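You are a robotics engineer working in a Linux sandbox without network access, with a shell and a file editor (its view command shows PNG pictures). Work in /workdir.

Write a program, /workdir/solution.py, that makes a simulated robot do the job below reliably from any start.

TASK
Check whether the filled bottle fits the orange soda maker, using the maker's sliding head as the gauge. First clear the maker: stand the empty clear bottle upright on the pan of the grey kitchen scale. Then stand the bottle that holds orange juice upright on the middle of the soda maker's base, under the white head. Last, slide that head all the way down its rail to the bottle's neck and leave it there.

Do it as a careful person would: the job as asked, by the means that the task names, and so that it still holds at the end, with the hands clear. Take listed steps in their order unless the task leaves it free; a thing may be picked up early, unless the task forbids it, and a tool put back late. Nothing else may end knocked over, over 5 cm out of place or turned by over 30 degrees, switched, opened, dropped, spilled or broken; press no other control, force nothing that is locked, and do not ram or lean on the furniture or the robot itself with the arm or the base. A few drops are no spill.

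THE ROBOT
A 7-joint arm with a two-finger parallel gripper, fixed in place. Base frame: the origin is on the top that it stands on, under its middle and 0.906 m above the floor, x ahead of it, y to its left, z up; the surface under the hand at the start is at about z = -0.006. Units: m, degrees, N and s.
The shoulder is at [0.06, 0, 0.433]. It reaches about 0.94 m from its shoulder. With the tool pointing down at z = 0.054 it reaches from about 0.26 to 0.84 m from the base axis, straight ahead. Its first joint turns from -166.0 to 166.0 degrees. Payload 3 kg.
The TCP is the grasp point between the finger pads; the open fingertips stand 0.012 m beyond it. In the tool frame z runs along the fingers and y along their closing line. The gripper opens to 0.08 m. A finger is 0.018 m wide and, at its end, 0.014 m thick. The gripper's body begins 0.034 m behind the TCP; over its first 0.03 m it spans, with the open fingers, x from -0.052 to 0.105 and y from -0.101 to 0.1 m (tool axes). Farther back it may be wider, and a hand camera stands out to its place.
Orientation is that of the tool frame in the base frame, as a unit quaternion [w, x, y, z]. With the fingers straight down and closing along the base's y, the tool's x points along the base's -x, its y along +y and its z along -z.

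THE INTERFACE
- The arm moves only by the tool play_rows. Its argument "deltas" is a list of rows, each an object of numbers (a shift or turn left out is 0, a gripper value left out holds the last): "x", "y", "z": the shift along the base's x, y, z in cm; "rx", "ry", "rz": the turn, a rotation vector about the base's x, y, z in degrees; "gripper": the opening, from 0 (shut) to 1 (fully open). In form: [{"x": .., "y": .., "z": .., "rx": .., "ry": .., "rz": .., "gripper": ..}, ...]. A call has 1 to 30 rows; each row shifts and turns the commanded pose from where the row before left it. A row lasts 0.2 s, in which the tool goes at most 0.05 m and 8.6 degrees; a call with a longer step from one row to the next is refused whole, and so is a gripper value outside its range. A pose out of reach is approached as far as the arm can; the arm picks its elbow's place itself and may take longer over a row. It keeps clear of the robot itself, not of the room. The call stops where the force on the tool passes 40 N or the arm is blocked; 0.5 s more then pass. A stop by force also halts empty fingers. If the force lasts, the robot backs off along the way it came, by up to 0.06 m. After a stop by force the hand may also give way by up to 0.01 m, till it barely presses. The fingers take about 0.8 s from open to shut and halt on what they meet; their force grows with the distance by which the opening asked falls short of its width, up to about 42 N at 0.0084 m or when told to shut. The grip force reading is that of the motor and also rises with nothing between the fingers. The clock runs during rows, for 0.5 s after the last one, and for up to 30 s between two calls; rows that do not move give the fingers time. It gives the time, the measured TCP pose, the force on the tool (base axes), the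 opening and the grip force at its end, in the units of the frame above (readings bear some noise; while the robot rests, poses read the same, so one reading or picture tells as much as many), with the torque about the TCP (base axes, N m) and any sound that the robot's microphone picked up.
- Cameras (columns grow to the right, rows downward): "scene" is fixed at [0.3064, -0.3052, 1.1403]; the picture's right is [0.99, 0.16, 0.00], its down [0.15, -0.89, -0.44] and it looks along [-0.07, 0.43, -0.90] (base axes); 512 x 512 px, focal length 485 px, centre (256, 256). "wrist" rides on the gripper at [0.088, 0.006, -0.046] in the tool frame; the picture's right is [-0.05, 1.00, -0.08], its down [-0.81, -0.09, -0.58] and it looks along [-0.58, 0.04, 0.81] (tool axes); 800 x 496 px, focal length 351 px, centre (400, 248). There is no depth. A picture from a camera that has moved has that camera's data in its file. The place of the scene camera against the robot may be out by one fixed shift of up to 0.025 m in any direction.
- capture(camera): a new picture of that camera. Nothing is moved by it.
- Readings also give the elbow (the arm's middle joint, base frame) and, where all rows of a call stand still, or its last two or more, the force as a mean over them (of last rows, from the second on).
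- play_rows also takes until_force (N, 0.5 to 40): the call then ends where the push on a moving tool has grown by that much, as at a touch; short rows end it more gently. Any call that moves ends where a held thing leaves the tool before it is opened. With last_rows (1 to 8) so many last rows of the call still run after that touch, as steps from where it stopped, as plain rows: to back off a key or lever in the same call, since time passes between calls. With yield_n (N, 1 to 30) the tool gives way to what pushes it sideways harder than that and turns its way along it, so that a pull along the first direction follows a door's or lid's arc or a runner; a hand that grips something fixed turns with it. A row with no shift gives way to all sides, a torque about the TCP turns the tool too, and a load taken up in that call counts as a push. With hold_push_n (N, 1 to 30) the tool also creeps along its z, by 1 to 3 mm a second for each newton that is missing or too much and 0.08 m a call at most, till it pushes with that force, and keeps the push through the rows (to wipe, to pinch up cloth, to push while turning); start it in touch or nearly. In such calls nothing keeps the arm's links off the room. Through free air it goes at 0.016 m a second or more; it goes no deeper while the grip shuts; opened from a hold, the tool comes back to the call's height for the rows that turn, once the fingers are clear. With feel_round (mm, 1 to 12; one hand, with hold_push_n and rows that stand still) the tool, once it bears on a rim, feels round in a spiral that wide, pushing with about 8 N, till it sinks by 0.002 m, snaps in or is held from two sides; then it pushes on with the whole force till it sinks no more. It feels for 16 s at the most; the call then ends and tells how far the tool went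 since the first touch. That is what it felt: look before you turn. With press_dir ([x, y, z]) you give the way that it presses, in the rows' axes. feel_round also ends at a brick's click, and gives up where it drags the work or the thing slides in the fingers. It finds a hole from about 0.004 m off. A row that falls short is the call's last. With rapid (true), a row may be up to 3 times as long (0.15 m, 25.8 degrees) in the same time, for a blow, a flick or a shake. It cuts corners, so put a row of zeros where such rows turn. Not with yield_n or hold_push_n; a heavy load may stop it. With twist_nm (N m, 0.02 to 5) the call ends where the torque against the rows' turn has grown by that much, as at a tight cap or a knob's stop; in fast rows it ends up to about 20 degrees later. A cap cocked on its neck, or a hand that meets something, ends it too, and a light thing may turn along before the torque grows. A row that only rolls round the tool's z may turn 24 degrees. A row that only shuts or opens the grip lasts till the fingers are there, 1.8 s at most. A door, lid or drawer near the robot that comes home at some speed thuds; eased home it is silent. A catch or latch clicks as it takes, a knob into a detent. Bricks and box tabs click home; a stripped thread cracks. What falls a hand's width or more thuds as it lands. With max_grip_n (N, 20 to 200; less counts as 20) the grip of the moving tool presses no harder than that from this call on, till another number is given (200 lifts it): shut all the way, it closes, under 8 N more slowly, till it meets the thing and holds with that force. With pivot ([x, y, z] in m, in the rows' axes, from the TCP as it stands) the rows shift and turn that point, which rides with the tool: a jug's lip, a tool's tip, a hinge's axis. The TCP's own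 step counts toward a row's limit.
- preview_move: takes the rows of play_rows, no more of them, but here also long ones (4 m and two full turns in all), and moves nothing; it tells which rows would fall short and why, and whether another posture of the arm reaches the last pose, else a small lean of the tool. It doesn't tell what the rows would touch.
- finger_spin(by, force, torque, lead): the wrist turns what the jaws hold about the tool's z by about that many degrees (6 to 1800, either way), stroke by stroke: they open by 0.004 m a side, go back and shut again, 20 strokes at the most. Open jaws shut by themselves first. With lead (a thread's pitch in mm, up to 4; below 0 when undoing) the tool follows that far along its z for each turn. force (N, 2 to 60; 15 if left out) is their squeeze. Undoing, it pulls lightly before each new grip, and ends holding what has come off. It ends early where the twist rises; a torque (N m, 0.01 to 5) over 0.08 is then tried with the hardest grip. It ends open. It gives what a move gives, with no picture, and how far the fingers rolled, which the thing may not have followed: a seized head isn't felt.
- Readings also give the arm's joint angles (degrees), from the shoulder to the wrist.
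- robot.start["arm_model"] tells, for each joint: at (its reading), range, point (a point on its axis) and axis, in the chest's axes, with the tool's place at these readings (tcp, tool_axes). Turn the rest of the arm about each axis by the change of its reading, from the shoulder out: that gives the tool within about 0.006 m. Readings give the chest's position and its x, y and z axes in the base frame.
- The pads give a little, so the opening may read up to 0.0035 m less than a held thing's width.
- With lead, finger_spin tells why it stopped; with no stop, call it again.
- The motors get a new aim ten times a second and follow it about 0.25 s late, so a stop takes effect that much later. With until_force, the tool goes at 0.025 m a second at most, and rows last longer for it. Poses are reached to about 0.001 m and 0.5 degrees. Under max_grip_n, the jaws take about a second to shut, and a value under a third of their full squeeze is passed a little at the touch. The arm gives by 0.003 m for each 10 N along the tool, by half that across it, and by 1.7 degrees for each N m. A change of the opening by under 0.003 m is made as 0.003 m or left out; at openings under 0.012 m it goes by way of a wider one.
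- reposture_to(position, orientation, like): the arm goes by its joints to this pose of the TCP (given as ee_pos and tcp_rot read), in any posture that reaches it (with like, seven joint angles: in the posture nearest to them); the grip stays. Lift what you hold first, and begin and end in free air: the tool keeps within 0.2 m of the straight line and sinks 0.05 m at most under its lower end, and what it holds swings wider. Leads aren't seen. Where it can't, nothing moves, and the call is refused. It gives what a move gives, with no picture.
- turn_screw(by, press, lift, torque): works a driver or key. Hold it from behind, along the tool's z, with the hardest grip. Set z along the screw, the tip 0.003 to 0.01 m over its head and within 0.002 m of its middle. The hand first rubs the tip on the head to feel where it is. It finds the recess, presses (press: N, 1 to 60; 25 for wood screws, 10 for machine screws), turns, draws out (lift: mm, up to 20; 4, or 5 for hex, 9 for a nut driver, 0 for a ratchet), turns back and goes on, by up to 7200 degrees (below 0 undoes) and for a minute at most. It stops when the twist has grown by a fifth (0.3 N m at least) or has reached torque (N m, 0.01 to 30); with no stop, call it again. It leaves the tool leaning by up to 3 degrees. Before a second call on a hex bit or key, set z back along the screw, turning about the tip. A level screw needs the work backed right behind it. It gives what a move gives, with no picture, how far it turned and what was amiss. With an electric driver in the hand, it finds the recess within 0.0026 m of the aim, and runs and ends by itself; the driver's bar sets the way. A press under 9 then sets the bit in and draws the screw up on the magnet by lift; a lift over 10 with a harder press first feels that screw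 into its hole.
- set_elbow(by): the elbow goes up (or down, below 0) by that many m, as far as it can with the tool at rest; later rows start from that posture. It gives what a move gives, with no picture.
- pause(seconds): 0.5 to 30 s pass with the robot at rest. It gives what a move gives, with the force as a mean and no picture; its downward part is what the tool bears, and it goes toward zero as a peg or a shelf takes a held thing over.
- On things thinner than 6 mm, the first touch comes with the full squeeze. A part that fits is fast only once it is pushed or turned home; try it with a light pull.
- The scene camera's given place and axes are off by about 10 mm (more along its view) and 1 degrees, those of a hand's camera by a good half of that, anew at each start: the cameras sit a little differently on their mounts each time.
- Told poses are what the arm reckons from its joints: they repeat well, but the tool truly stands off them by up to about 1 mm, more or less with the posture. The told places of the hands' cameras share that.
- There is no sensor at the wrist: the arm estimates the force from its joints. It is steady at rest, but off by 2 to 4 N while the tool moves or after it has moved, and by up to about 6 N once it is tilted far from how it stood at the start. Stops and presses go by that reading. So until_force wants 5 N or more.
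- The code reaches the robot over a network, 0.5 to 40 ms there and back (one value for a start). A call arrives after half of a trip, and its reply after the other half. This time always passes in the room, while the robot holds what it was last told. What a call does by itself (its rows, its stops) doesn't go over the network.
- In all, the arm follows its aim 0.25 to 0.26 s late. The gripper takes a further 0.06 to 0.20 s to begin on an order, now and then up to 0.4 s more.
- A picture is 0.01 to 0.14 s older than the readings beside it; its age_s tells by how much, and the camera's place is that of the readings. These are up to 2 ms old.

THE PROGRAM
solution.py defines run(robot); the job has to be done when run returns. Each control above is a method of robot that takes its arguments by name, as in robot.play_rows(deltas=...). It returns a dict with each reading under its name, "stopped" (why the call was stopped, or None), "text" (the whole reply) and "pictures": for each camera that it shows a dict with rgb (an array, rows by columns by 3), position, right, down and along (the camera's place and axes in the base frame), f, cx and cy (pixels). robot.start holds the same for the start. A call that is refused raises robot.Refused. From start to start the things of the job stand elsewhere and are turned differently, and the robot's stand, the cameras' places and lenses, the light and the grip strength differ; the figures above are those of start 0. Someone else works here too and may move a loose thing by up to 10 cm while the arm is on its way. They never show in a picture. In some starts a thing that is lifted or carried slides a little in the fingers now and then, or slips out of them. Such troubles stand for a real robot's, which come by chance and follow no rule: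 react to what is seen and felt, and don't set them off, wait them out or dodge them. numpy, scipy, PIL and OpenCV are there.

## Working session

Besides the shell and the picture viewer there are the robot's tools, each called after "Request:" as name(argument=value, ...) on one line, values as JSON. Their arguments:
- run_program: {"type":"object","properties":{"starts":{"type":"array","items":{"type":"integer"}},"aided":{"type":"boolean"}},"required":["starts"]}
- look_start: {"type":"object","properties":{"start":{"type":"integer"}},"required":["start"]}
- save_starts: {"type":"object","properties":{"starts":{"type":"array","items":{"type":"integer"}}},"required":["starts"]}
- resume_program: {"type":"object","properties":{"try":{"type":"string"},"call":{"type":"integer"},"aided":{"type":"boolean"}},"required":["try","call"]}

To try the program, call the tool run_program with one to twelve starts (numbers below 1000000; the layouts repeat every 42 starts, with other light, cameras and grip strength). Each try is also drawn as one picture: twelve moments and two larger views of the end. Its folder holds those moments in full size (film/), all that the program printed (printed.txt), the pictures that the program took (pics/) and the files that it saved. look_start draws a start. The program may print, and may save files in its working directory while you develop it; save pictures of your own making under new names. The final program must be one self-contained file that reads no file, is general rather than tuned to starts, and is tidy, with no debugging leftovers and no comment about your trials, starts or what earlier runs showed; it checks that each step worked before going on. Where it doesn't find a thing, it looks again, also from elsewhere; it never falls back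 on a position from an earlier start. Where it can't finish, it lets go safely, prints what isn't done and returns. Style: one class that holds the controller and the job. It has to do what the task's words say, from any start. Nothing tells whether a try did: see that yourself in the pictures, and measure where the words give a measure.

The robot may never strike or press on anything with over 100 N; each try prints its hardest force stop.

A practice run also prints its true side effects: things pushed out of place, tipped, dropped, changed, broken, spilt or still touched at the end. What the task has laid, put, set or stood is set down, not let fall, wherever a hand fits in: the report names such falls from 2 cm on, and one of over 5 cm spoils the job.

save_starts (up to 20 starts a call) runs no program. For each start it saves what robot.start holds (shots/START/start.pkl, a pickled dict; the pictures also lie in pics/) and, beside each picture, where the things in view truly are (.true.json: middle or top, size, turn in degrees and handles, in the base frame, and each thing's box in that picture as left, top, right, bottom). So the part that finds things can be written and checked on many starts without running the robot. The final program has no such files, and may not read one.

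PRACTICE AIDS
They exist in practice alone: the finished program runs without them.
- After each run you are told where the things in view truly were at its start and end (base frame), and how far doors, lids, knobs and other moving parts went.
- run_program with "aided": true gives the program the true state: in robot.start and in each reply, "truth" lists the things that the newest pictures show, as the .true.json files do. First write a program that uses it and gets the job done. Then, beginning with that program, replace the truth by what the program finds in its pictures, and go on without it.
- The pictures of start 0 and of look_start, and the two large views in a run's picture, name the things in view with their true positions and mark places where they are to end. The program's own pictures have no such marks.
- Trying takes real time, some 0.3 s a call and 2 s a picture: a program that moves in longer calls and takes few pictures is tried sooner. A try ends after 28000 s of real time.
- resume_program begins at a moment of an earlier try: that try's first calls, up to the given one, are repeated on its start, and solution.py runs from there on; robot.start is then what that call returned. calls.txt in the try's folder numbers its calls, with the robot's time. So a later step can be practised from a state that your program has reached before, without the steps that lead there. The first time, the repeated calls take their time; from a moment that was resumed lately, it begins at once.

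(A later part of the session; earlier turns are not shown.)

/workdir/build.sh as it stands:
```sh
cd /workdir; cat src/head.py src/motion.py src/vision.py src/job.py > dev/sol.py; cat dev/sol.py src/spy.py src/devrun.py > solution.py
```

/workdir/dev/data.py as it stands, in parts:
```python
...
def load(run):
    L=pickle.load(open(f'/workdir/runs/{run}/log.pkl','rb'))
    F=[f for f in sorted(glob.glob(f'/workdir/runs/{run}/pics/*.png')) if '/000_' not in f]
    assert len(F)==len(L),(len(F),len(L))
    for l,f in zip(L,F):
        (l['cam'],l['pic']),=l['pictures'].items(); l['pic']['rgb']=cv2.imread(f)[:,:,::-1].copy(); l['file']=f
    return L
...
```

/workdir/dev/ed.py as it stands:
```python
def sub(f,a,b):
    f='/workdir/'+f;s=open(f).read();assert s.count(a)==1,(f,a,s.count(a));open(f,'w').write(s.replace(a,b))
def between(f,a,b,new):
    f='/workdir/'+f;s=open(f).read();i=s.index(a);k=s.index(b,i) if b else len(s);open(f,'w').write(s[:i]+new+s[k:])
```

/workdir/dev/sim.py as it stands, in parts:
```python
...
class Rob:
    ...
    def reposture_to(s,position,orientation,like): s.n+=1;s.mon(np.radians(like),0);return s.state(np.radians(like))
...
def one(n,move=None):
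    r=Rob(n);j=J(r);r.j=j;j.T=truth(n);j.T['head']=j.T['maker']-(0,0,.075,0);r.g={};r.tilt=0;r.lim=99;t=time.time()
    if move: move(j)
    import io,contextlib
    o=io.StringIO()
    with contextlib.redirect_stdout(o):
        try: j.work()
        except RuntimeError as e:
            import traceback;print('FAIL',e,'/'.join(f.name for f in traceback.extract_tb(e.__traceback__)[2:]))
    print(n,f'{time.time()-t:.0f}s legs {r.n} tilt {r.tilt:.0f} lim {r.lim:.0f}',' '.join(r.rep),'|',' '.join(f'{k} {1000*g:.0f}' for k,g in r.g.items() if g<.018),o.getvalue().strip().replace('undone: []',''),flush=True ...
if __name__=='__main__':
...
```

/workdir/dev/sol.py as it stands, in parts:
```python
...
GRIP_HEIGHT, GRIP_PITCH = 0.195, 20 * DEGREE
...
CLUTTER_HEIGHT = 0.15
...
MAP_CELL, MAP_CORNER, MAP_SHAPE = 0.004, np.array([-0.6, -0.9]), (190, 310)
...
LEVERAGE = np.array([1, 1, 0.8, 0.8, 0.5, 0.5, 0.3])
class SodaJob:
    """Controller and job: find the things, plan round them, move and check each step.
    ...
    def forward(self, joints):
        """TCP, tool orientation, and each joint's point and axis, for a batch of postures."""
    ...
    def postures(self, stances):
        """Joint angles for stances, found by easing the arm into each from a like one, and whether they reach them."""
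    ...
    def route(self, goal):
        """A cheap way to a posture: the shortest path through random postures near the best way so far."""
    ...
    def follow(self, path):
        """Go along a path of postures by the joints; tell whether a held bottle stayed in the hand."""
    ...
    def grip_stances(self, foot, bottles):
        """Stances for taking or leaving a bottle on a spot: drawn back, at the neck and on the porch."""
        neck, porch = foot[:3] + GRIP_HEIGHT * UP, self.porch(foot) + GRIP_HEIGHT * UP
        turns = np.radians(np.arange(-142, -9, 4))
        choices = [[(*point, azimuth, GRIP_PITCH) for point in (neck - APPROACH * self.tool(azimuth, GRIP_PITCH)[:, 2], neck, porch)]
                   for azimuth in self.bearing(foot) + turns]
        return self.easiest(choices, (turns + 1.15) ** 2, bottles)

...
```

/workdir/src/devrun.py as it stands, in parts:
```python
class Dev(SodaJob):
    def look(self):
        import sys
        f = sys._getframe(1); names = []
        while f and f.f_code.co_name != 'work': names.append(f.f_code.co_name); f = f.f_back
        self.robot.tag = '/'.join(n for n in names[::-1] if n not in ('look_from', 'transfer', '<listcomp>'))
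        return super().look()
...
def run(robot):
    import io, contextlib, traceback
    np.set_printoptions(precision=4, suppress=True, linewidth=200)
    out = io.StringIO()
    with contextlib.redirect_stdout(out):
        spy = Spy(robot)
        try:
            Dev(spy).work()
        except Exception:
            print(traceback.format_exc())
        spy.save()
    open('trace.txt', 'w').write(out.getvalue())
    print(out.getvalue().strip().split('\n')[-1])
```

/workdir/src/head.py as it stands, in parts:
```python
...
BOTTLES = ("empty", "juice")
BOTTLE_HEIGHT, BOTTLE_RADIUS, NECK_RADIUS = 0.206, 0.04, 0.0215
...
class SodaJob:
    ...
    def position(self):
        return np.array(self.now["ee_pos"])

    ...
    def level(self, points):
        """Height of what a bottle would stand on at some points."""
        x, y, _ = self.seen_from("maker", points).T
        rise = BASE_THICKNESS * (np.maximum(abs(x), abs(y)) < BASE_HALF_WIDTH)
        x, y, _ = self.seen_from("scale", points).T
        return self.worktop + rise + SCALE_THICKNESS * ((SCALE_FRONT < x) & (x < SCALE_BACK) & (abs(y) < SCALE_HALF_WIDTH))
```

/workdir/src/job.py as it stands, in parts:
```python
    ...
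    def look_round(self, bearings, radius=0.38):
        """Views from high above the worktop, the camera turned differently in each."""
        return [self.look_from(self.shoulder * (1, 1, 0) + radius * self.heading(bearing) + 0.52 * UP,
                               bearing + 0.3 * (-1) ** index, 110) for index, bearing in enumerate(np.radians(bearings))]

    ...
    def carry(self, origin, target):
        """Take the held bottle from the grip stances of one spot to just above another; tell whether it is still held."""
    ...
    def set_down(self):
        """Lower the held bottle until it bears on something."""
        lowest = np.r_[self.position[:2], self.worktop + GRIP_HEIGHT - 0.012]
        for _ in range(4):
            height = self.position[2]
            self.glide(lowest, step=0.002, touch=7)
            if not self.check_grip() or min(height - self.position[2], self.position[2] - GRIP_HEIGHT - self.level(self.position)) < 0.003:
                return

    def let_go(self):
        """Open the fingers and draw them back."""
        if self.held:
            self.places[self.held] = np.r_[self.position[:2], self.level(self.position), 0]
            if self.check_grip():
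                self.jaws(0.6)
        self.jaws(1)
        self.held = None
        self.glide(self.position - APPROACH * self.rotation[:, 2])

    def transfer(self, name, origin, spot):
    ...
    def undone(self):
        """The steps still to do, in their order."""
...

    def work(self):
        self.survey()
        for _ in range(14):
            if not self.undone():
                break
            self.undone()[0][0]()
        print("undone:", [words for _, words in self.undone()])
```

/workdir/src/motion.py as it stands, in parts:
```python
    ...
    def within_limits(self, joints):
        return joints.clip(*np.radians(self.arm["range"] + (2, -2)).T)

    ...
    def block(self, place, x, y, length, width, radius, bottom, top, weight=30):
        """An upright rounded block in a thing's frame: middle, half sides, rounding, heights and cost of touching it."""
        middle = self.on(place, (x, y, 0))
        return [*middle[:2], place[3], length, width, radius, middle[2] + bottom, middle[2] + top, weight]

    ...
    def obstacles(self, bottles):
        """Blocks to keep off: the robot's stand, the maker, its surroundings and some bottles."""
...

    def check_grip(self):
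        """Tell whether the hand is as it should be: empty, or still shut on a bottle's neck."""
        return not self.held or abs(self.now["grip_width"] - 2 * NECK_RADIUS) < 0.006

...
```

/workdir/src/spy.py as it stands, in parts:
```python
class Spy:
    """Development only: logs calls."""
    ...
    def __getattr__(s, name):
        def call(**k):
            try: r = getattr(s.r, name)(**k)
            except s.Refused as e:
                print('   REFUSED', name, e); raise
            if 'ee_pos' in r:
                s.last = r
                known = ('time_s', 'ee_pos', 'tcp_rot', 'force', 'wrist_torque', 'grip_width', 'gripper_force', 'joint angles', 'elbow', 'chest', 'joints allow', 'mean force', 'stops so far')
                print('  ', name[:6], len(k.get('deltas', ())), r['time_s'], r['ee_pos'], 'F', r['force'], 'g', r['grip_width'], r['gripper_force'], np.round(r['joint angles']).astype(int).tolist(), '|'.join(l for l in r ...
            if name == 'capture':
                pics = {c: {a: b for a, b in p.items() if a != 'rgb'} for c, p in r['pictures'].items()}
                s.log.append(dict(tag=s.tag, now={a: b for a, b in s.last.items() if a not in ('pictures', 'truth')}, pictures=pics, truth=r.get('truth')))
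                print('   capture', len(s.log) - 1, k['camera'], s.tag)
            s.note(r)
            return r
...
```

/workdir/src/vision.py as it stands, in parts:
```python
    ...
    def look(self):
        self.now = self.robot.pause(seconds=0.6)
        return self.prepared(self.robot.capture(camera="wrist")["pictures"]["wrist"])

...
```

Request:
run_program(starts=[0,1,5,12], aided=true)

```text
start 0: the program ran to its end; ended at 108 s after 64 calls; force stops 0; side effects: soda bottle is still touched; picture: runs/009_start0/film.png
truly, at the start (base frame, m): soda bottle middle [0.485, 0.374, 0.113], turned -98.0 degrees; kitchen scale pan top [0.248, -0.188, 0.012], turned -91.0 degrees; soda bottle middle [0.298, 0.346, 0.097], turned -87.0 degrees; soda maker base top [0.485, 0.374, 0.01], turned -98.0 degrees; soda maker head middle [0.506, 0.371, 0.311], slid to 0.0004 (shut 0.0, open 0.075)
truly, at the end (base frame, m): soda bottle middle [0.383, 0.402, 0.239], turned -102.0 degrees; kitchen scale pan top [0.248, -0.188, 0.012], turned -91.0 degrees; soda bottle middle [0.316, 0.249, 0.097], turned -106.0 degrees; soda maker base top [0.485, 0.374, 0.01], turned -98.0 degrees; soda maker head middle [0.506, 0.371, 0.311], slid to 0.0005 (shut 0.0, open 0.075); stand mixer speed dial middle [0.552, 0.525, 0.282], turned to 0.0 degrees (shut 0.0, open 120.0); stand mixer head middle [0.481, 0.601, 0.28], turned to -0.0 degrees (shut 0.0, open 50.0); soda maker gas button middle [0.609, 0.357, 0.357], slid to -0.0 (shut 0.0, open 0.003); citrus press lever middle [0.506, 0.172, 0.306], turned to 59.9 degrees (shut -8.0, open 70.0); soda maker middle [0.54, 0.367, 0.174], turned -98.0 degrees; stand mixer beater middle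 [0.4, 0.604, 0.125], turned to 0.0 degrees (shut 0.0, open 180.0); mixer bowl middle [0.399, 0.586, 0.11], turned -92.0 degrees; stand mixer middle [0.47, 0.601, 0.106], turned -92.0 degrees; lemon half middle [0.224, 0.239, 0.02], turned -99.0 degrees; drinking glass middle [0.483, 0.178, 0.046], turned -103.0 degrees; citrus press middle [0.505, 0.173, 0.102], turned -103.0 degrees
truly, parts that move: soda maker head slides from 0 (shut) to 75 (open) mm: 0.4 at the start, 0.4 to 0.5 on the way, 0.5 at the end; citrus press lever turns from -8 (shut) to 70 (open) degrees: 59.9 at the start, 59.9 to 59.9 on the way, 59.9 at the end; soda maker gas button slides from 0 (shut) to 3 (open) mm: -0 at the start, -0 to -0 on the way, -0 at the end; stand mixer head turns from 0 (shut) to 50 (open) degrees: -0 at the start, -0 to -0 on the way, -0 at the end; stand mixer speed dial turns from 0 (shut) to 120 (open) degrees: 0 at the start, 0 to 0 on the way, 0 at the end; kitchen window sash slides from 0 (shut) to 305 (open) mm: -0 at the start, -0 to -0 on the way, -0 at the end; churn crank turns from 0 (shut) to 360 (open) degrees: -0 at the start, -0 to -0 on the way, -0 at the end; pepper mill crank turns from 0 (shut) to 360 (open) degrees: -0 at the start, -0 to -0 on the way, -0 at the end
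Refused: it found no way there; nothing moved

start 1: the program ran to its end; ended at 69 s after 42 calls; force stops 0; side effects: soda bottle is still touched; picture: runs/009_start1/film.png
truly, at the start (base frame, m): soda bottle middle [0.512, 0.345, 0.117], turned -102.0 degrees; kitchen scale pan top [0.274, -0.228, 0.016], turned -85.0 degrees; soda bottle middle [0.39, 0.135, 0.101], turned 14.0 degrees; soda maker base top [0.512, 0.345, 0.014], turned -102.0 degrees; soda maker head middle [0.533, 0.341, 0.315], slid to 0.0004 (shut 0.0, open 0.075); soda maker gas button middle [0.635, 0.32, 0.361], slid to -0.0 (shut 0.0, open 0.003); stand mixer speed dial middle [0.594, 0.491, 0.286], turned to 0.0 degrees (shut 0.0, open 120.0); stand mixer head middle [0.525, 0.568, 0.284], turned to -0.0 degrees (shut 0.0, open 50.0); citrus press lever middle [0.566, 0.144, 0.31], turned to 59.9 degrees (shut -8.0, open 70.0); soda maker middle [0.566, 0.334, 0.178], turned -102.0 degrees; stand mixer beater middle [0.444, 0.573, 0.129], turned to 0.0 degrees (shut 0.0, open 180.0); mixer bowl middle [0.443, 0.555, 0.114], turned -94.0 degrees
truly, at the end (base frame, m): soda bottle middle [0.357, 0.328, 0.245], turned -118.0 degrees; kitchen scale pan top [0.274, -0.228, 0.016], turned -85.0 degrees; soda bottle middle [0.39, 0.135, 0.101], turned 14.0 degrees; soda maker base top [0.512, 0.345, 0.014], turned -102.0 degrees; soda maker head middle [0.533, 0.341, 0.315], slid to 0.0004 (shut 0.0, open 0.075); citrus press lever middle [0.566, 0.144, 0.31], turned to 59.9 degrees (shut -8.0, open 70.0); soda maker gas button middle [0.635, 0.32, 0.361], slid to -0.0 (shut 0.0, open 0.003); stand mixer speed dial middle [0.594, 0.491, 0.286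], turned to 0.0 degrees (shut 0.0, open 120.0); stand mixer head middle [0.525, 0.568, 0.284], turned to -0.0 degrees (shut 0.0, open 50.0); soda maker middle [0.566, 0.334, 0.178], turned -102.0 degrees; stand mixer beater middle [0.444, 0.573, 0.129], turned to 0.0 degrees (shut 0.0, open 180.0); mixer bowl middle [0.443, 0.555, 0.114], turned -94.0 degrees; rice bowl middle [0.226, 0.417, 0.031], turned -92.0 degrees; lemon half middle [0.271, 0.179, 0.024], turned -86.0 degrees; orange half middle [0.198, 0.174, 0.027], turned -86.0 degrees; drinking glass middle [0.542, 0.147, 0.05], turned -96.0 degrees
truly, parts that move: soda maker head slides from 0 (shut) to 75 (open) mm: 0.4 at the start, 0.4 to 0.4 on the way, 0.4 at the end; soda maker gas button slides from 0 (shut) to 3 (open) mm: -0 at the start, -0 to -0 on the way, -0 at the end; stand mixer speed dial turns from 0 (shut) to 120 (open) degrees: 0 at the start, 0 to 0 on the way, 0 at the end; stand mixer head turns from 0 (shut) to 50 (open) degrees: -0 at the start, -0 to -0 on the way, -0 at the end; citrus press lever turns from -8 (shut) to 70 (open) degrees: 59.9 at the start, 59.9 to 59.9 on the way, 59.9 at the end; stand mixer beater turns from 0 (shut) to 180 (open) degrees: 0 at the start, 0 to 0 on the way, 0 at the end; kitchen window sash slides from 0 (shut) to 305 (open) mm: -0 at the start, -0 to -0 on the way, -0 at the end; churn crank turns from 0 (shut) to 360 (open) degrees: -0 at the start, -0 to -0 on the way, -0 at the end
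Refused: it found no way there; nothing moved

start 5: the program ran to its end; ended at 69 s after 41 calls; force stops 0; side effects: soda bottle is still touched; picture: runs/009_start5/film.png
truly, at the start (base frame, m): soda bottle middle [0.465, 0.514, 0.114], turned -87.0 degrees; kitchen scale pan top [0.296, -0.077, 0.013], turned -97.0 degrees; soda bottle middle [0.375, 0.261, 0.098], turned -72.0 degrees; soda maker base top [0.465, 0.514, 0.011], turned -87.0 degrees; soda maker head middle [0.487, 0.515, 0.312], slid to 0.0004 (shut 0.0, open 0.075); citrus press lever middle [0.547, 0.322, 0.307], turned to 59.9 degrees (shut -8.0, open 70.0); soda maker gas button middle [0.59, 0.522, 0.358], slid to -0.0 (shut 0.0, open 0.003)
truly, at the end (base frame, m): soda bottle middle [0.351, 0.518, 0.249], turned -89.0 degrees; kitchen scale pan top [0.296, -0.077, 0.013], turned -97.0 degrees; soda bottle middle [0.375, 0.261, 0.098], turned -72.0 degrees; soda maker base top [0.465, 0.514, 0.011], turned -87.0 degrees; soda maker head middle [0.487, 0.515, 0.312], slid to 0.0004 (shut 0.0, open 0.075); soda maker gas button middle [0.59, 0.522, 0.358], slid to -0.0 (shut 0.0, open 0.003); stand mixer head middle [0.435, 0.729, 0.281], turned to -0.0 degrees (shut 0.0, open 50.0); citrus press lever middle [0.547, 0.322, 0.307], turned to 59.9 degrees (shut -8.0, open 70.0); soda maker middle [0.52, 0.517, 0.175], turned -87.0 degrees; mixer bowl middle [0.356, 0.704, 0.111], turned -85.0 degrees; stand mixer middle [0.424, 0.728, 0.107], turned -85.0 degrees; orange half middle [0.199, 0.353, 0.024], turned -132.0 degrees; drinking glass middle [0.523, 0.32, 0.047], turned -85.0 degrees; lemon half middle [0.253, 0.305, 0.021], turned -132.0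 degrees; citrus press middle [0.546, 0.321, 0.103], turned -85.0 degrees; fruit board middle [0.195, 0.296, 0.001], turned -132.0 degrees
truly, parts that move: soda maker head slides from 0 (shut) to 75 (open) mm: 0.4 at the start, 0.4 to 0.4 on the way, 0.4 at the end; citrus press lever turns from -8 (shut) to 70 (open) degrees: 59.9 at the start, 59.9 to 59.9 on the way, 59.9 at the end; soda maker gas button slides from 0 (shut) to 3 (open) mm: -0 at the start, -0 to -0 on the way, -0 at the end; churn crank turns from 0 (shut) to 360 (open) degrees: -0 at the start, -0 to -0 on the way, -0 at the end; kitchen window sash slides from 0 (shut) to 305 (open) mm: -0 at the start, -0 to -0 on the way, -0 at the end; pepper mill crank turns from 0 (shut) to 360 (open) degrees: -0 at the start, -0 to -0 on the way, -0 at the end; jar sealer door turns from 0 (shut) to 110 (open) degrees: 0 at the start, 0 to 0 on the way, 0 at the end; stand mixer speed dial turns from 0 (shut) to 120 (open) degrees: 0 at the start, 0 to 0 on the way, 0 at the end
Refused: it found no way there; nothing moved

start 12: the program ran to its end; ended at 109 s after 66 calls; force stops 0; side effects: soda bottle is still touched; picture: runs/009_start12/film.png
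truly, at the start (base frame, m): soda bottle middle [0.49, 0.352, 0.118], turned -80.0 degrees; kitchen scale pan top [0.264, -0.216, 0.017], turned -83.0 degrees; soda bottle middle [0.348, 0.33, 0.102], turned -163.0 degrees; soda maker head middle [0.511, 0.356, 0.316], slid to 0.0004 (shut 0.0, open 0.075); citrus press lever middle [0.545, 0.161, 0.311], turned to 59.9 degrees (shut -8.0, open 70.0); soda maker gas button middle [0.613, 0.374, 0.362], slid to -0.0 (shut 0.0, open 0.003); stand mixer speed dial middle [0.552, 0.514, 0.287], turned to 0.0 degrees (shut 0.0, open 120.0); soda maker middle [0.544, 0.362, 0.179], turned -80.0 degrees; kitchen window sash middle [0.742, -0.061, 0.484], slid to -0.0 (shut 0.0, open 0.305); stand mixer head middle [0.479, 0.589, 0.285], turned to -0.0 degrees (shut 0.0, open 50.0)
truly, at the end (base frame, m): soda bottle middle [0.38, 0.343, 0.252], turned -82.0 degrees; kitchen scale pan top [0.264, -0.216, 0.017], turned -83.0 degrees; soda bottle middle [0.335, 0.19, 0.102], turned 154.0 degrees; soda maker base top [0.49, 0.352, 0.015], turned -80.0 degrees; soda maker head middle [0.511, 0.356, 0.316], slid to 0.0004 (shut 0.0, open 0.075); soda maker gas button middle [0.613, 0.374, 0.362], slid to -0.0 (shut 0.0, open 0.003); citrus press lever middle [0.545, 0.161, 0.311], turned to 59.9 degrees (shut -8.0, open 70.0); stand mixer speed dial middle [0.552, 0.514, 0.287], turned to 0.0 degrees (shut 0.0, open 120.0); stand mixer head middle [0.479, 0.589, 0.285], turned to -0.0 degrees (shut 0.0, open 50.0); soda maker middle [0.544, 0.362, 0.179], turned -80.0 degrees; mixer bowl middle [0.398, 0.572, 0.115], turned -91.0 degrees; rice bowl middle [0.223, 0.399, 0.032], turned -54.0 degrees; lemon half middle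 [0.236, 0.234, 0.025], turned -85.0 degrees; drinking glass middle [0.521, 0.162, 0.051], turned -94.0 degrees; citrus press middle [0.543, 0.161, 0.107], turned -94.0 degrees; lemon half middle [0.243, 0.149, 0.025], turned -85.0 degrees
truly, parts that move: soda maker head slides from 0 (shut) to 75 (open) mm: 0.4 at the start, 0.4 to 0.4 on the way, 0.4 at the end; citrus press lever turns from -8 (shut) to 70 (open) degrees: 59.9 at the start, 59.9 to 59.9 on the way, 59.9 at the end; soda maker gas button slides from 0 (shut) to 3 (open) mm: -0 at the start, -0 to -0 on the way, -0 at the end; stand mixer speed dial turns from 0 (shut) to 120 (open) degrees: 0 at the start, 0 to 0 on the way, 0 at the end; kitchen window sash slides from 0 (shut) to 305 (open) mm: -0 at the start, -0 to -0 on the way, -0 at the end; stand mixer head turns from 0 (shut) to 50 (open) degrees: -0 at the start, -0 to -0 on the way, -0 at the end; churn crank turns from 0 (shut) to 360 (open) degrees: -0 at the start, -0 to -0 on the way, -0 at the end; pepper mill crank turns from 0 (shut) to 360 (open) degrees: -0 at the start, -0 to -0 on the way, -0 at the end
Refused: it found no way there; nothing moved
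```

```bash
cd /workdir && grep -v "pause\|capture" runs/009_start1/trace.txt | cut -c1-200 | head -60; for s in 0 5 12; do grep -B2 REFUSED runs/009_start$s/trace.txt | cut -c1-200; done; tail -2 runs/009_start1/calls.txt | cut -c1-500
```

```text
      TRUTH bottle [0.512 0.345 0.117] tilt 0
      TRUTH bottle [0.39  0.135 0.101] tilt 0
   repost 0 2.1 [0.2205, 0.3446, 0.5197] F [1.0, 2.5, 0.0] g 0.08 0.0 [65, -20, 2, 124, -4, 95, -15] 
   repost 0 5.6 [0.4175, 0.1297, 0.5203] F [0.5, 0.6, -0.7] g 0.08 0.0 [18, -19, -1, 124, 5, 95, 14] 
   repost 0 8.9 [0.404, -0.1613, 0.5196] F [-0.7, 0.5, -0.5] g 0.08 0.0 [-22, -19, -1, 124, -5, 95, -14] 
   repost 0 12.3 [0.1893, -0.3577, 0.5201] F [-0.1, 1.8, 0.8] g 0.08 0.1 [-70, -19, -2, 124, 4, 95, 15] 
   SEARCH maker 4 0.55 [ 0.513   0.3469  0.011  -0.2158] [0.55 0.79] err [ 1.   1.9 -3. ]
   repost 0 17.6 [0.3722, -0.2226, 0.5021] F [0.4, 0.8, -1.0] g 0.08 0.1 [-36, -23, -1, 130, 3, 85, 3] 
   repost 0 19.4 [0.4449, -0.0073, 0.4853] F [-0.3, 0.2, -0.2] g 0.08 0.0 [-1, -28, -1, 137, 2, 76, -8] 
   repost 0 21.1 [0.3811, 0.2127, 0.4711] F [-0.3, 1.4, 1.2] g 0.08 0.0 [32, -32, 1, 144, 1, 66, -20] 
   repost 0 24.9 [0.3481, 0.3421, 0.3709] F [0.1, 2.4, -0.6] g 0.08 0.0 [50, -16, 2, 147, -10, 42, 56] 
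   repost 0 27.9 [0.385, 0.416, 0.4311] F [0.8, 1.8, -0.1] g 0.08 0.1 [45, -5, 4, 125, 12, 58, 100] 
   SEARCH maker 7 0.02 [ 0.512   0.3461  0.0144 -0.2006] [0.57 0.77] err [0.  1.1 0.4]
   SEARCH scale 7 0.45 [ 0.2755 -0.2279  0.0164  0.092 ] [0.74 0.93] err [1.5 0.1 0.4]
   SEARCH empty 7 0.03 [ 0.5133  0.3464  0.0144 -0.2006] [0.67 0.  ] err [1.3 1.4 0.4]
   SEARCH juice 7 0.5 [ 0.391   0.1354 -0.0016 -0.2006] [0.64 0.88] err [1.  0.4 0.4]
   STANCES rel [0.001 0.001 0.   ] psi 11.0 swing -30.0 strain [0.3 6.7 0.2]
   STANCES rel [-0.117 -0.61   0.002] psi -125.0 swing 15.0 strain [0. 0. 0.]
   repost 0 38.4 [0.4131, 0.3474, 0.3541] F [0.3, 1.8, 1.5] g 0.08 0.1 [42, 0, 0, 129, 8, 58, 39] 
   SEARCH empty 1 0.012 [ 0.5143  0.346   0.0144 -0.2006] [0.62 0.  ] err [2.3 1.  0.4]
   SEARCH juice 1 0.012 [ 0.3912  0.1348 -0.0016 -0.2006] [0.68 1.  ] err [ 1.2 -0.2  0.4]
   repost 0 42.2 [0.3841, 0.3442, 0.2821] F [0.3, 0.9, 0.4] g 0.08 0.1 [65, 12, -1, 134, -61, 70, 8] 
   repost 0 44.1 [0.4284, 0.3473, 0.2405] F [0.5, 3.6, 2.6] g 0.08 0.1 [84, 17, -27, 143, -110, 54, -18] 
   SEARCH empty 1 0.012 [ 0.5124  0.345   0.0144 -0.2006] [0.63 0.  ] err [ 0.4 -0.   0.4]
   SEARCH empty 2 0.004 [ 0.5129  0.3452  0.0144 -0.2006] [0.59 0.  ] err [0.9 0.2 0.4]
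   repost 0 48.4 [0.4286, 0.3466, 0.24] F [-0.2, 3.4, 1.3] g 0.08 0.0 [86, 17, -28, 143, -111, 53, -108] 
   repost 0 51.2 [0.4283, 0.3462, 0.2403] F [0.3, 2.9, 1.4] g 0.08 0.1 [88, 17, -30, 144, -110, 53, -198] 
   play_r 19 55.5 [0.5135, 0.3439, 0.2098] F [0.2, 2.4, 1.8] g 0.08 0.1 [80, 30, -33, 132, -118, 45, -192] 
   play_r 3 57.1 [0.5136, 0.3439, 0.21] F [0.4, 2.3, 1.9] g 0.043 36.9 [80, 30, -33, 132, -118, 45, -192] 
   play_r 2 58.0 [0.5125, 0.3451, 0.2192] F [0.3, 3.3, 0.5] g 0.043 37.1 [81, 28, -33, 132, -118, 45, -194] 
      TRUTH bottle [0.511 0.345 0.126] tilt 0
   play_r 23 63.2 [0.4048, 0.3685, 0.2196] F [1.0, 3.2, -0.3] g 0.043 36.6 [89, 22, -27, 141, -106, 54, -197] 
      TRUTH bottle [0.403 0.369 0.127] tilt 0
   repost 0 63.9 [0.4039, 0.3678, 0.2191] F [1.2, 3.4, 0.2] g 0.043 37.0 [89, 22, -27, 141, -106, 54, -197] 
   repost 0 64.9 [0.4044, 0.3676, 0.2609] F [0.6, 3.3, 0.2] g 0.043 36.9 [90, 14, -28, 144, -105, 55, -203] 
      TRUTH bottle [0.403 0.368 0.168] tilt 0
   repost 0 65.9 [0.4046, 0.3675, 0.3016] F [1.0, 3.4, -1.2] g 0.043 36.5 [89, 6, -28, 146, -104, 57, -207] 
      TRUTH bottle [0.403 0.371 0.209] tilt 2
   repost 0 66.8 [0.4042, 0.3676, 0.3437] F [0.2, 3.3, 0.5] g 0.043 36.2 [89, -1, -27, 147, -102, 58, -207] 
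      TRUTH bottle [0.403 0.382 0.252] tilt 9
   repost 0 68.6 [0.3551, 0.3166, 0.3366] F [1.3, 3.8, 0.0] g 0.043 36.7 [92, -5, -22, 152, -86, 71, -207] 
      TRUTH bottle [0.357 0.328 0.245] tilt 7
   REFUSED reposture_to it found no way there; nothing moved
Traceback (most recent call last):
  File "solution.py", line 868, in run
    Dev(spy).work()
    ~~~~~~~~~~~~~^^
  File "solution.py", line 802, in work
    self.undone()[0][0]()
    ~~~~~~~~~~~~~~~~~~~^^
  File "solution.py", line 757, in clear_maker
    if self.transfer("empty", stances, self.places["scale"]):
       ~~~~~~~~~~~~~^^^^^^^^^^^^^^^^^^^^^^^^^^^^^^^^^^^^^^^^
  File "solution.py", line 730, in transfer
    if self.carry(origin, target):
       ~~~~~~~~~~^^^^^^^^^^^^^^^^
  File "solution.py", line 697, in carry
    arrived = self.sweep(origin[2], start) and self.travel(end) and self.sweep(end, target[2])
                                               ~~~~~~~~~~~^^^^^
  File "solution.py", line 330, in travel
   repost 0 107.2 [0.3633, 0.3912, 0.3388] F [-0.8, 0.3, -1.7] g 0.0427 40.6 [95, -1, -28, 148, -100, 60, -207] 
40 66.8 s reposture_to
41 68.6 s reposture_to
```

```bash
cd /workdir && sed -i "s/print('   REFUSED', name, e); raise/print('   REFUSED', name, e, np.round(k.get('position', 0), 3), np.round(k.get('like', 0))); raise/" src/spy.py && sh build.sh && cat dev/sol.py src/spy.py > solution.py && cat >> solution.py <<'E'
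def run(robot):
    np.set_printoptions(precision=3, suppress=True, linewidth=200)
    spy=Spy(robot);j=SodaJob(spy)
    j.places=dict(maker=np.array([0.512,0.3461,0.0144,-0.2006]),scale=np.array([0.2755,-0.2279,0.0164,0.092]),empty=np.array([0.5133,0.3464,0.0144,-0.2006]),juice=np.array([0.391,0.1354,-0.0016,-0.2006]))
    j.held='empty';j.clutter_map=np.zeros(MAP_SHAPE)
    end=j.grip_stances(j.places['scale'],['juice'])[2];end[2]=j.worktop+CLUTTER_HEIGHT+GRIP_HEIGHT
    way=j.route(j.postures(end[None])[0][0]);print(np.degrees(way).round())
    for a,b in zip(way[:-1],way[1:]):
        try: j.follow(np.array([j.joints,b]))
        except robot.Refused:
            for q in np.linspace(j.joints,b,6)[1:]:
                try: j.follow(np.array([j.joints,q]))
                except robot.Refused: pass
E
```

```text
(no output)
```

Request:
resume_program(try="009_start1", call=41)

```text
start 1: the program ran to its end; ended at 79 s after 6 calls; force stops 0; side effects: soda bottle is still touched; picture: runs/010_start1/film.png
truly, at the start (base frame, m): soda bottle middle [0.512, 0.345, 0.117], turned -102.0 degrees; kitchen scale pan top [0.274, -0.228, 0.016], turned -85.0 degrees; soda bottle middle [0.39, 0.135, 0.101], turned 14.0 degrees; soda maker base top [0.512, 0.345, 0.014], turned -102.0 degrees; soda maker head middle [0.533, 0.341, 0.315], slid to 0.0004 (shut 0.0, open 0.075); soda maker gas button middle [0.635, 0.32, 0.361], slid to -0.0 (shut 0.0, open 0.003); stand mixer speed dial middle [0.594, 0.491, 0.286], turned to 0.0 degrees (shut 0.0, open 120.0); stand mixer head middle [0.525, 0.568, 0.284], turned to -0.0 degrees (shut 0.0, open 50.0); citrus press lever middle [0.566, 0.144, 0.31], turned to 59.9 degrees (shut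 -8.0, open 70.0); soda maker middle [0.566, 0.334, 0.178], turned -102.0 degrees; stand mixer beater middle [0.444, 0.573, 0.129], turned to 0.0 degrees (shut 0.0, open 180.0); mixer bowl middle [0.443, 0.555, 0.114], turned -94.0 degrees
truly, at the end (base frame, m): soda bottle middle [0.279, -0.229, 0.25], turned 115.0 degrees; kitchen scale pan top [0.274, -0.228, 0.016], turned -85.0 degrees; soda bottle middle [0.39, 0.135, 0.101], turned 14.0 degrees; soda maker base top [0.512, 0.345, 0.014], turned -102.0 degrees; soda maker head middle [0.533, 0.341, 0.315], slid to 0.0004 (shut 0.0, open 0.075); jar lid middle [0.22, -0.46, 0.11], turned -94.0 degrees; kitchen scale middle [0.257, -0.23, 0.007], turned -85.0 degrees; measuring cup middle [0.387, -0.36, 0.048], turned -94.0 degrees; pepper mill crank middle [0.563, -0.266, 0.153], turned to -0.0 degrees (shut 0.0, open 360.0); kitchen scale tare button middle [0.176, -0.293, 0.017], slid to -0.0 (shut 0.0, open 0.002); cream jug middle [0.366, -0.051, 0.054], turned -94.0 degrees; churn crank middle [0.599, -0.086, 0.203], turned to -0.0 degrees (shut 0.0, open 360.0); canning jar middle [0.22, -0.46, 0.056], turned -94.0 degrees; pepper mill middle [0.566, -0.221, 0.066], turned -94.0 degrees; pepper mill drawer middle [0.556, -0.221, 0.029], slid to 0.0 (shut 0.0, open 0.08)
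truly, parts that move: soda maker head slides from 0 (shut) to 75 (open) mm: 0.4 at the start, 0.4 to 0.4 on the way, 0.4 at the end; soda maker gas button slides from 0 (shut) to 3 (open) mm: -0 at the start, -0 to -0 on the way, -0 at the end; stand mixer speed dial turns from 0 (shut) to 120 (open) degrees: 0 at the start, 0 to 0 on the way, 0 at the end; stand mixer head turns from 0 (shut) to 50 (open) degrees: -0 at the start, -0 to -0 on the way, -0 at the end; citrus press lever turns from -8 (shut) to 70 (open) degrees: 59.9 at the start, 59.9 to 59.9 on the way, 59.9 at the end; stand mixer beater turns from 0 (shut) to 180 (open) degrees: 0 at the start, 0 to 0 on the way, 0 at the end; kitchen window sash slides from 0 (shut) to 305 (open) mm: -0 at the start, -0 to -0 on the way, -0 at the end; churn crank turns from 0 (shut) to 360 (open) degrees: -0 at the start, -0 to -0 on the way, -0 at the end
[[  92.   -5.  -22.  152.  -86.   71. -207.]
 [  88.  -11.  -12.  150.  -25.  108. -195.]
 [  35.  -16.  -18.  140.  -22.  124. -195.]
 [ -21.   -5.    1.  150.  -23.  102. -194.]
 [ -30.   -9.   15.  154.  -52.   88. -207.]]
   repost 0 71.7 [0.1971, 0.1695, 0.3717] F [0.4, 2.2, -0.2] g 0.0419 33.3 [87, -11, -11, 150, -25, 108, -195] 
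   repost 0 73.2 [0.2656, 0.0898, 0.4144] F [-0.3, 3.0, -1.3] g 0.0419 33.2 [60, -13, -13, 145, -24, 116, -195] 
   repost 0 74.6 [0.2861, -0.0171, 0.457] F [-0.3, 1.8, -0.9] g 0.0419 33.2 [35, -16, -17, 140, -23, 124, -195] 
   repost 0 76.1 [0.2694, -0.0908, 0.3981] F [-0.1, -0.2, 0.3] g 0.0419 33.9 [8, -10, -9, 145, -23, 113, -194] 
   repost 0 77.7 [0.2193, -0.1525, 0.337] F [0.0, 1.0, -0.4] g 0.0419 32.9 [-20, -5, -1, 150, -23, 102, -194] 
   repost 0 79.1 [0.2758, -0.2277, 0.3433] F [-1.0, 1.9, -0.3] g 0.0419 33.6 [-28, -8, 13, 154, -52, 89, -207]
```

```bash
cd /workdir && cat dev/sol.py src/spy.py > solution.py && cat >> solution.py <<'E'
def run(robot):
    import io,contextlib
    np.set_printoptions(precision=3, suppress=True, linewidth=200)
    j=SodaJob(robot)
    j.places=dict(maker=np.array([0.512,0.3461,0.0144,-0.2006]),scale=np.array([0.2755,-0.2279,0.0164,0.092]),empty=np.array([0.5133,0.3464,0.0144,-0.2006]),juice=np.array([0.391,0.1354,-0.0016,-0.2006]))
    j.held='empty';j.clutter_map=np.zeros(MAP_SHAPE)
    end=j.grip_stances(j.places['scale'],['juice'])[2];end[2]=j.worktop+CLUTTER_HEIGHT+GRIP_HEIGHT
    goals=[j.postures(end[None])[0][0],j.joints]
    def go(q):
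        t,R,_,_=j.forward(q[None]);q0=j.joints;t0=j.now['time_s']
        try: j.now=robot.reposture_to(position=t[0].tolist(),like=np.degrees(q).tolist(),orientation=np.roll(Rotation.from_matrix(R[0]).as_quat(),1).tolist())
        except robot.Refused as e:
            print('REF',np.degrees(q0).round(),np.degrees(q).round(),t[0],e);return False
        if abs(j.joints-q).max()>.07: print('dev',np.degrees(q).round(),np.degrees(j.joints).round())
        return True
    for k in range(8):
        way=j.route(goals[k%2])
        for b in way[1:]:
            for q in np.linspace(j.joints,b,int(abs((b-j.joints)*LEVERAGE).max()/.9)+2)[1:]:
                if not go(q):
                    print([go(p) for p in np.linspace(j.joints,q,5)[1:]])
        print(k,j.now['grip_width'],j.now['time_s'])
E
```

```text
(no output)
```

Request:
resume_program(try="009_start1", call=41)

```text
start 1: the program ran to its end; ended at 147 s after 45 calls; force stops 0; side effects: soda bottle is still touched; picture: runs/011_start1/film.png
truly, at the start (base frame, m): soda bottle middle [0.512, 0.345, 0.117], turned -102.0 degrees; kitchen scale pan top [0.274, -0.228, 0.016], turned -85.0 degrees; soda bottle middle [0.39, 0.135, 0.101], turned 14.0 degrees; soda maker base top [0.512, 0.345, 0.014], turned -102.0 degrees; soda maker head middle [0.533, 0.341, 0.315], slid to 0.0004 (shut 0.0, open 0.075); soda maker gas button middle [0.635, 0.32, 0.361], slid to -0.0 (shut 0.0, open 0.003); stand mixer speed dial middle [0.594, 0.491, 0.286], turned to 0.0 degrees (shut 0.0, open 120.0); stand mixer head middle [0.525, 0.568, 0.284], turned to -0.0 degrees (shut 0.0, open 50.0); citrus press lever middle [0.566, 0.144, 0.31], turned to 59.9 degrees (shut -8.0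, open 70.0); soda maker middle [0.566, 0.334, 0.178], turned -102.0 degrees; stand mixer beater middle [0.444, 0.573, 0.129], turned to 0.0 degrees (shut 0.0, open 180.0); mixer bowl middle [0.443, 0.555, 0.114], turned -94.0 degrees
truly, at the end (base frame, m): soda bottle middle [0.357, 0.328, 0.244], turned -124.0 degrees; kitchen scale pan top [0.274, -0.228, 0.016], turned -85.0 degrees; soda bottle middle [0.39, 0.135, 0.101], turned 14.0 degrees; soda maker base top [0.512, 0.345, 0.014], turned -102.0 degrees; soda maker head middle [0.533, 0.341, 0.315], slid to 0.0004 (shut 0.0, open 0.075); citrus press lever middle [0.566, 0.144, 0.31], turned to 59.9 degrees (shut -8.0, open 70.0); soda maker gas button middle [0.635, 0.32, 0.361], slid to -0.0 (shut 0.0, open 0.003); stand mixer speed dial middle [0.594, 0.491, 0.286], turned to 0.0 degrees (shut 0.0, open 120.0); stand mixer head middle [0.525, 0.568, 0.284], turned to -0.0 degrees (shut 0.0, open 50.0); soda maker middle [0.566, 0.334, 0.178], turned -102.0 degrees; stand mixer beater middle [0.444, 0.573, 0.129], turned to 0.0 degrees (shut 0.0, open 180.0); mixer bowl middle [0.443, 0.555, 0.114], turned -94.0 degrees; rice bowl middle [0.226, 0.417, 0.031], turned -92.0 degrees; lemon half middle [0.271, 0.179, 0.024], turned -86.0 degrees; orange half middle [0.198, 0.174, 0.027], turned -86.0 degrees; drinking glass middle [0.542, 0.147, 0.05], turned -96.0 degrees
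truly, parts that move: soda maker head slides from 0 (shut) to 75 (open) mm: 0.4 at the start, 0.4 to 0.4 on the way, 0.4 at the end; soda maker gas button slides from 0 (shut) to 3 (open) mm: -0 at the start, -0 to -0 on the way, -0 at the end; stand mixer speed dial turns from 0 (shut) to 120 (open) degrees: 0 at the start, 0 to 0 on the way, 0 at the end; stand mixer head turns from 0 (shut) to 50 (open) degrees: -0 at the start, -0 to -0 on the way, -0 at the end; citrus press lever turns from -8 (shut) to 70 (open) degrees: 59.9 at the start, 59.9 to 59.9 on the way, 59.9 at the end; stand mixer beater turns from 0 (shut) to 180 (open) degrees: 0 at the start, 0 to 0 on the way, 0 at the end; churn crank turns from 0 (shut) to 360 (open) degrees: -0 at the start, -0 to -0 on the way, -0 at the end; pepper mill crank turns from 0 (shut) to 360 (open) degrees: -0 at the start, -0 to -0 on the way, -0 at the end
0 0.0419 79.0
dev [  88.   -2.  -18.  145.  -25.  104. -195.] [  82.   -2.  -12.  144.  -25.  104. -196.]
1 0.0419 88.5
2 0.0419 98.1
dev [  60.   -1.  -15.  128.   -6.  122. -185.] [  51.   -0.   -6.  128.   -6.  122. -185.]
dev [  87.    1.  -24.  136.  -33.  106. -204.] [  59.    1.    4.  136.  -33.  106. -203.]
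REF [  59.    1.    4.  136.  -33.  106. -203.] [  92.   -5.  -22.  152.  -86.   71. -207.] [0.355 0.317 0.337] it found no way there; nothing moved
dev [  67.   -0.   -2.  140.  -46.   97. -204.] [  59.   -0.    6.  140.  -46.   97. -204.]
dev [  75.   -2.   -9.  144.  -59.   89. -205.] [  60.   -2.    7.  144.  -59.   88. -205.]
dev [  92.   -5.  -22.  152.  -86.   71. -207.] [  80.   -5.  -11.  152.  -85.   70. -207.]
[True, True, True, True]
3 0.0419 109.8
dev [  63.   -5.    2.  140.  -22.  112. -196.] [  70.   -5.   -5.  140.  -22.  112. -196.]
4 0.0418 119.5
dev [  77.    1.   -7.  139.  -23.  107. -196.] [  59.    1.   11.  139.  -23.  107. -195.]
dev [  92.   -5.  -22.  152.  -86.   71. -207.] [  83.   -5.  -14.  152.  -85.   71. -207.]
5 0.0418 128.8
dev [ -17.   -3.   -0.  144.  -22.  107. -195.] [ -13.   -3.   -5.  144.  -22.  107. -195.]
6 0.0418 137.8
dev [  92.   -3.  -14.  148.  -27.  101. -196.] [  83.   -3.   -4.  148.  -27.  101. -196.]
dev [  92.   -5.  -22.  152.  -86.   71. -207.] [  87.   -5.  -18.  152.  -85.   71. -207.]
7 0.0418 147.3
```

```bash
cd /workdir/dev && python - <<'E'
from ed import *
between('src/motion.py','    def check_grip(',None,'''    def command(self, control, **arguments):
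        """Call one of the robot's controls, and keep its readings and the posture that it led to."""
        self.now = control(**arguments)
        self.trail.append(self.joints)

    def check_grip(self):
        """Tell whether the hand is as it should be: empty, or still shut on a bottle's neck."""
        return not self.held or abs(self.now["grip_width"] - 2 * NECK_RADIUS) < 0.006

    def reposture(self, joints, splits=4):
        """Go to a posture, in shorter moves where a long one is refused; tell whether the arm got there."""
        (tcp,), (tool,), _, _ = self.forward(joints[None])
        try:
            self.command(self.robot.reposture_to, position=tcp.tolist(), like=np.degrees(joints).tolist(),
                         orientation=np.roll(Rotation.from_matrix(tool).as_quat(), 1).tolist())
        except self.robot.Refused:
            if splits and self.reposture((self.joints + joints) / 2, splits - 1):
                self.reposture(joints, splits - 1)
        return np.linalg.norm(self.position - tcp) < 0.02

    def free(self, path):
        """Tell whether a path of postures keeps off the robot's stand, the maker and the bottles."""
        blocks = [block for block in self.obstacles(BOTTLES) if block[-1] > 10]
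        gaps = self.gaps(np.concatenate(np.linspace(path[:-1], path[1:], 25, axis=1)), blocks, self.held)
        return (gaps.min(0) > gaps[[0, -1]].min(0).clip(None, 0.005) - 0.005).all()

    def follow(self, path):
        """Go along a path of postures by the joints; tell whether a held bottle stayed in the hand."""
        if not self.free(path):
            raise RuntimeError("there is no free way for the arm")
        for start, end in zip(path[:-1], path[1:]):
            for joints in np.linspace(start, end, int(abs((end - start) * LEVERAGE).max() / 0.9) + 2)[1:]:
                if not self.reposture(joints):
                    raise RuntimeError("the arm was stopped on its way")
                if not self.check_grip():
                    return False
        return True

    def travel(self, stance, roll=0):
        """Go round the obstacles to a stance, with the hand rolled from it by some angle."""
        for _ in range(4):
            path = self.route(self.postures(stance[None])[0][0] + (0, 0, 0, 0, 0, 0, roll))
            if self.free(path):
                break
        return self.follow(path)

    def sweep(self, start, end):
        """Go by the joints through the stances between two; tell whether a held bottle stayed in the hand."""
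        count = int(np.linalg.norm((end - start) / (0.06, 0.06, 0.06, 0.4, 0.4, 0.4))) + 2
        return self.follow(np.vstack([self.joints, self.within_limits(self.postures(np.linspace(start, end, count))[0])]))

    def glide(self, position, step=0.005, touch=12):
        """Shift the tool in a straight line until it touches something; tell whether it arrived with its load."""
        shift = position[:3] - self.position
        count = min(int(np.linalg.norm(shift) / step) + 1, 30)
        row = dict(zip("xyz", (100 * shift / count).tolist()))
        self.command(self.robot.play_rows, deltas=[row] * count, until_force=touch)
        return np.linalg.norm(self.position - position[:3]) < 0.004 and self.check_grip()

    def jaws(self, opening):
        self.command(self.robot.play_rows, deltas=[{"gripper": opening}, {}, {}])
''')
sub('src/vision.py','self.now = self.robot.pause(seconds=0.6)','self.command(self.robot.pause, seconds=0.6)')
sub('src/head.py','        self.held = None\n','        self.held = None\n        self.trail = []\n')
sub('src/job.py','''        if self.carry(origin, target):
            self.set_down()
        self.let_go()
''','''        self.trail = [self.joints]
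        try:
            self.carry(origin, target)
        except RuntimeError:
            for joints in self.trail[::-1]:
                self.reposture(joints)
            raise
        finally:
            self.set_down()
            self.let_go()
''')
sub('src/job.py','''        for _ in range(4):
            height = self.position[2]
            self.glide(lowest, step=0.002, touch=7)
            if not self.check_grip() or min(height - self.position[2], self.position[2] - GRIP_HEIGHT - self.level(self.position)) < 0.003:
                return
''','''        while self.check_grip():
            height = self.position[2]
            self.glide(lowest, step=0.002, touch=7)
            if min(height - self.position[2], self.position[2] - GRIP_HEIGHT - self.level(self.position)) < 0.003:
                break
''')
between('src/job.py','    def work(',None,'''    def withdraw(self):
        self.look_round([0])

    def attempt(self, step):
        """Take a step; tell whether it ran to its end."""
        try:
            step()
        except (RuntimeError, self.robot.Refused) as trouble:
            print(f"Trouble: {trouble}.")
            return False
        return True

    def work(self):
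        if self.attempt(self.survey):
            troubles = 0
            for _ in range(16):
                if troubles > 3 or not self.undone():
                    break
                troubles += not self.attempt(self.undone()[0][0])
                if not self.undone():
                    self.attempt(self.inspect_scale)
        self.attempt(self.withdraw)
        print("\\n".join(f"Not done: {words}." for _, words in self.undone()) or "Done: the juice bottle fits the soda maker.")
''')
sub('src/devrun.py',"print(out.getvalue().strip().split('\\n')[-1])","L = out.getvalue().strip().split('\\n'); print('\\n'.join(l for l in L[:-1] if l.startswith(('Trouble', 'Not done'))), L[-1])")
sub('src/devrun.py',"('look_from', 'transfer', '<listcomp>')","('look_from', 'transfer', '<listcomp>', 'attempt')")
sub('dev/sim.py',"replace('undone: []','')","replace('Done: the juice bottle fits the soda maker.','')")
E
sh ../build.sh; python sim.py 0 1
```

```text
0 3s legs 69 tilt 10 lim 2 11/-30/2 5/0/0 -10/0/0 11/-30/2 -131/0/0 -10/0/0 11/-30/2 | head 9 bowl 15 lever 2 
1 2s legs 56 tilt 10 lim 2 11/-30/2 -125/15/0 -20/0/0 11/-30/2 | head 9 bowl 14 lever 2 
```

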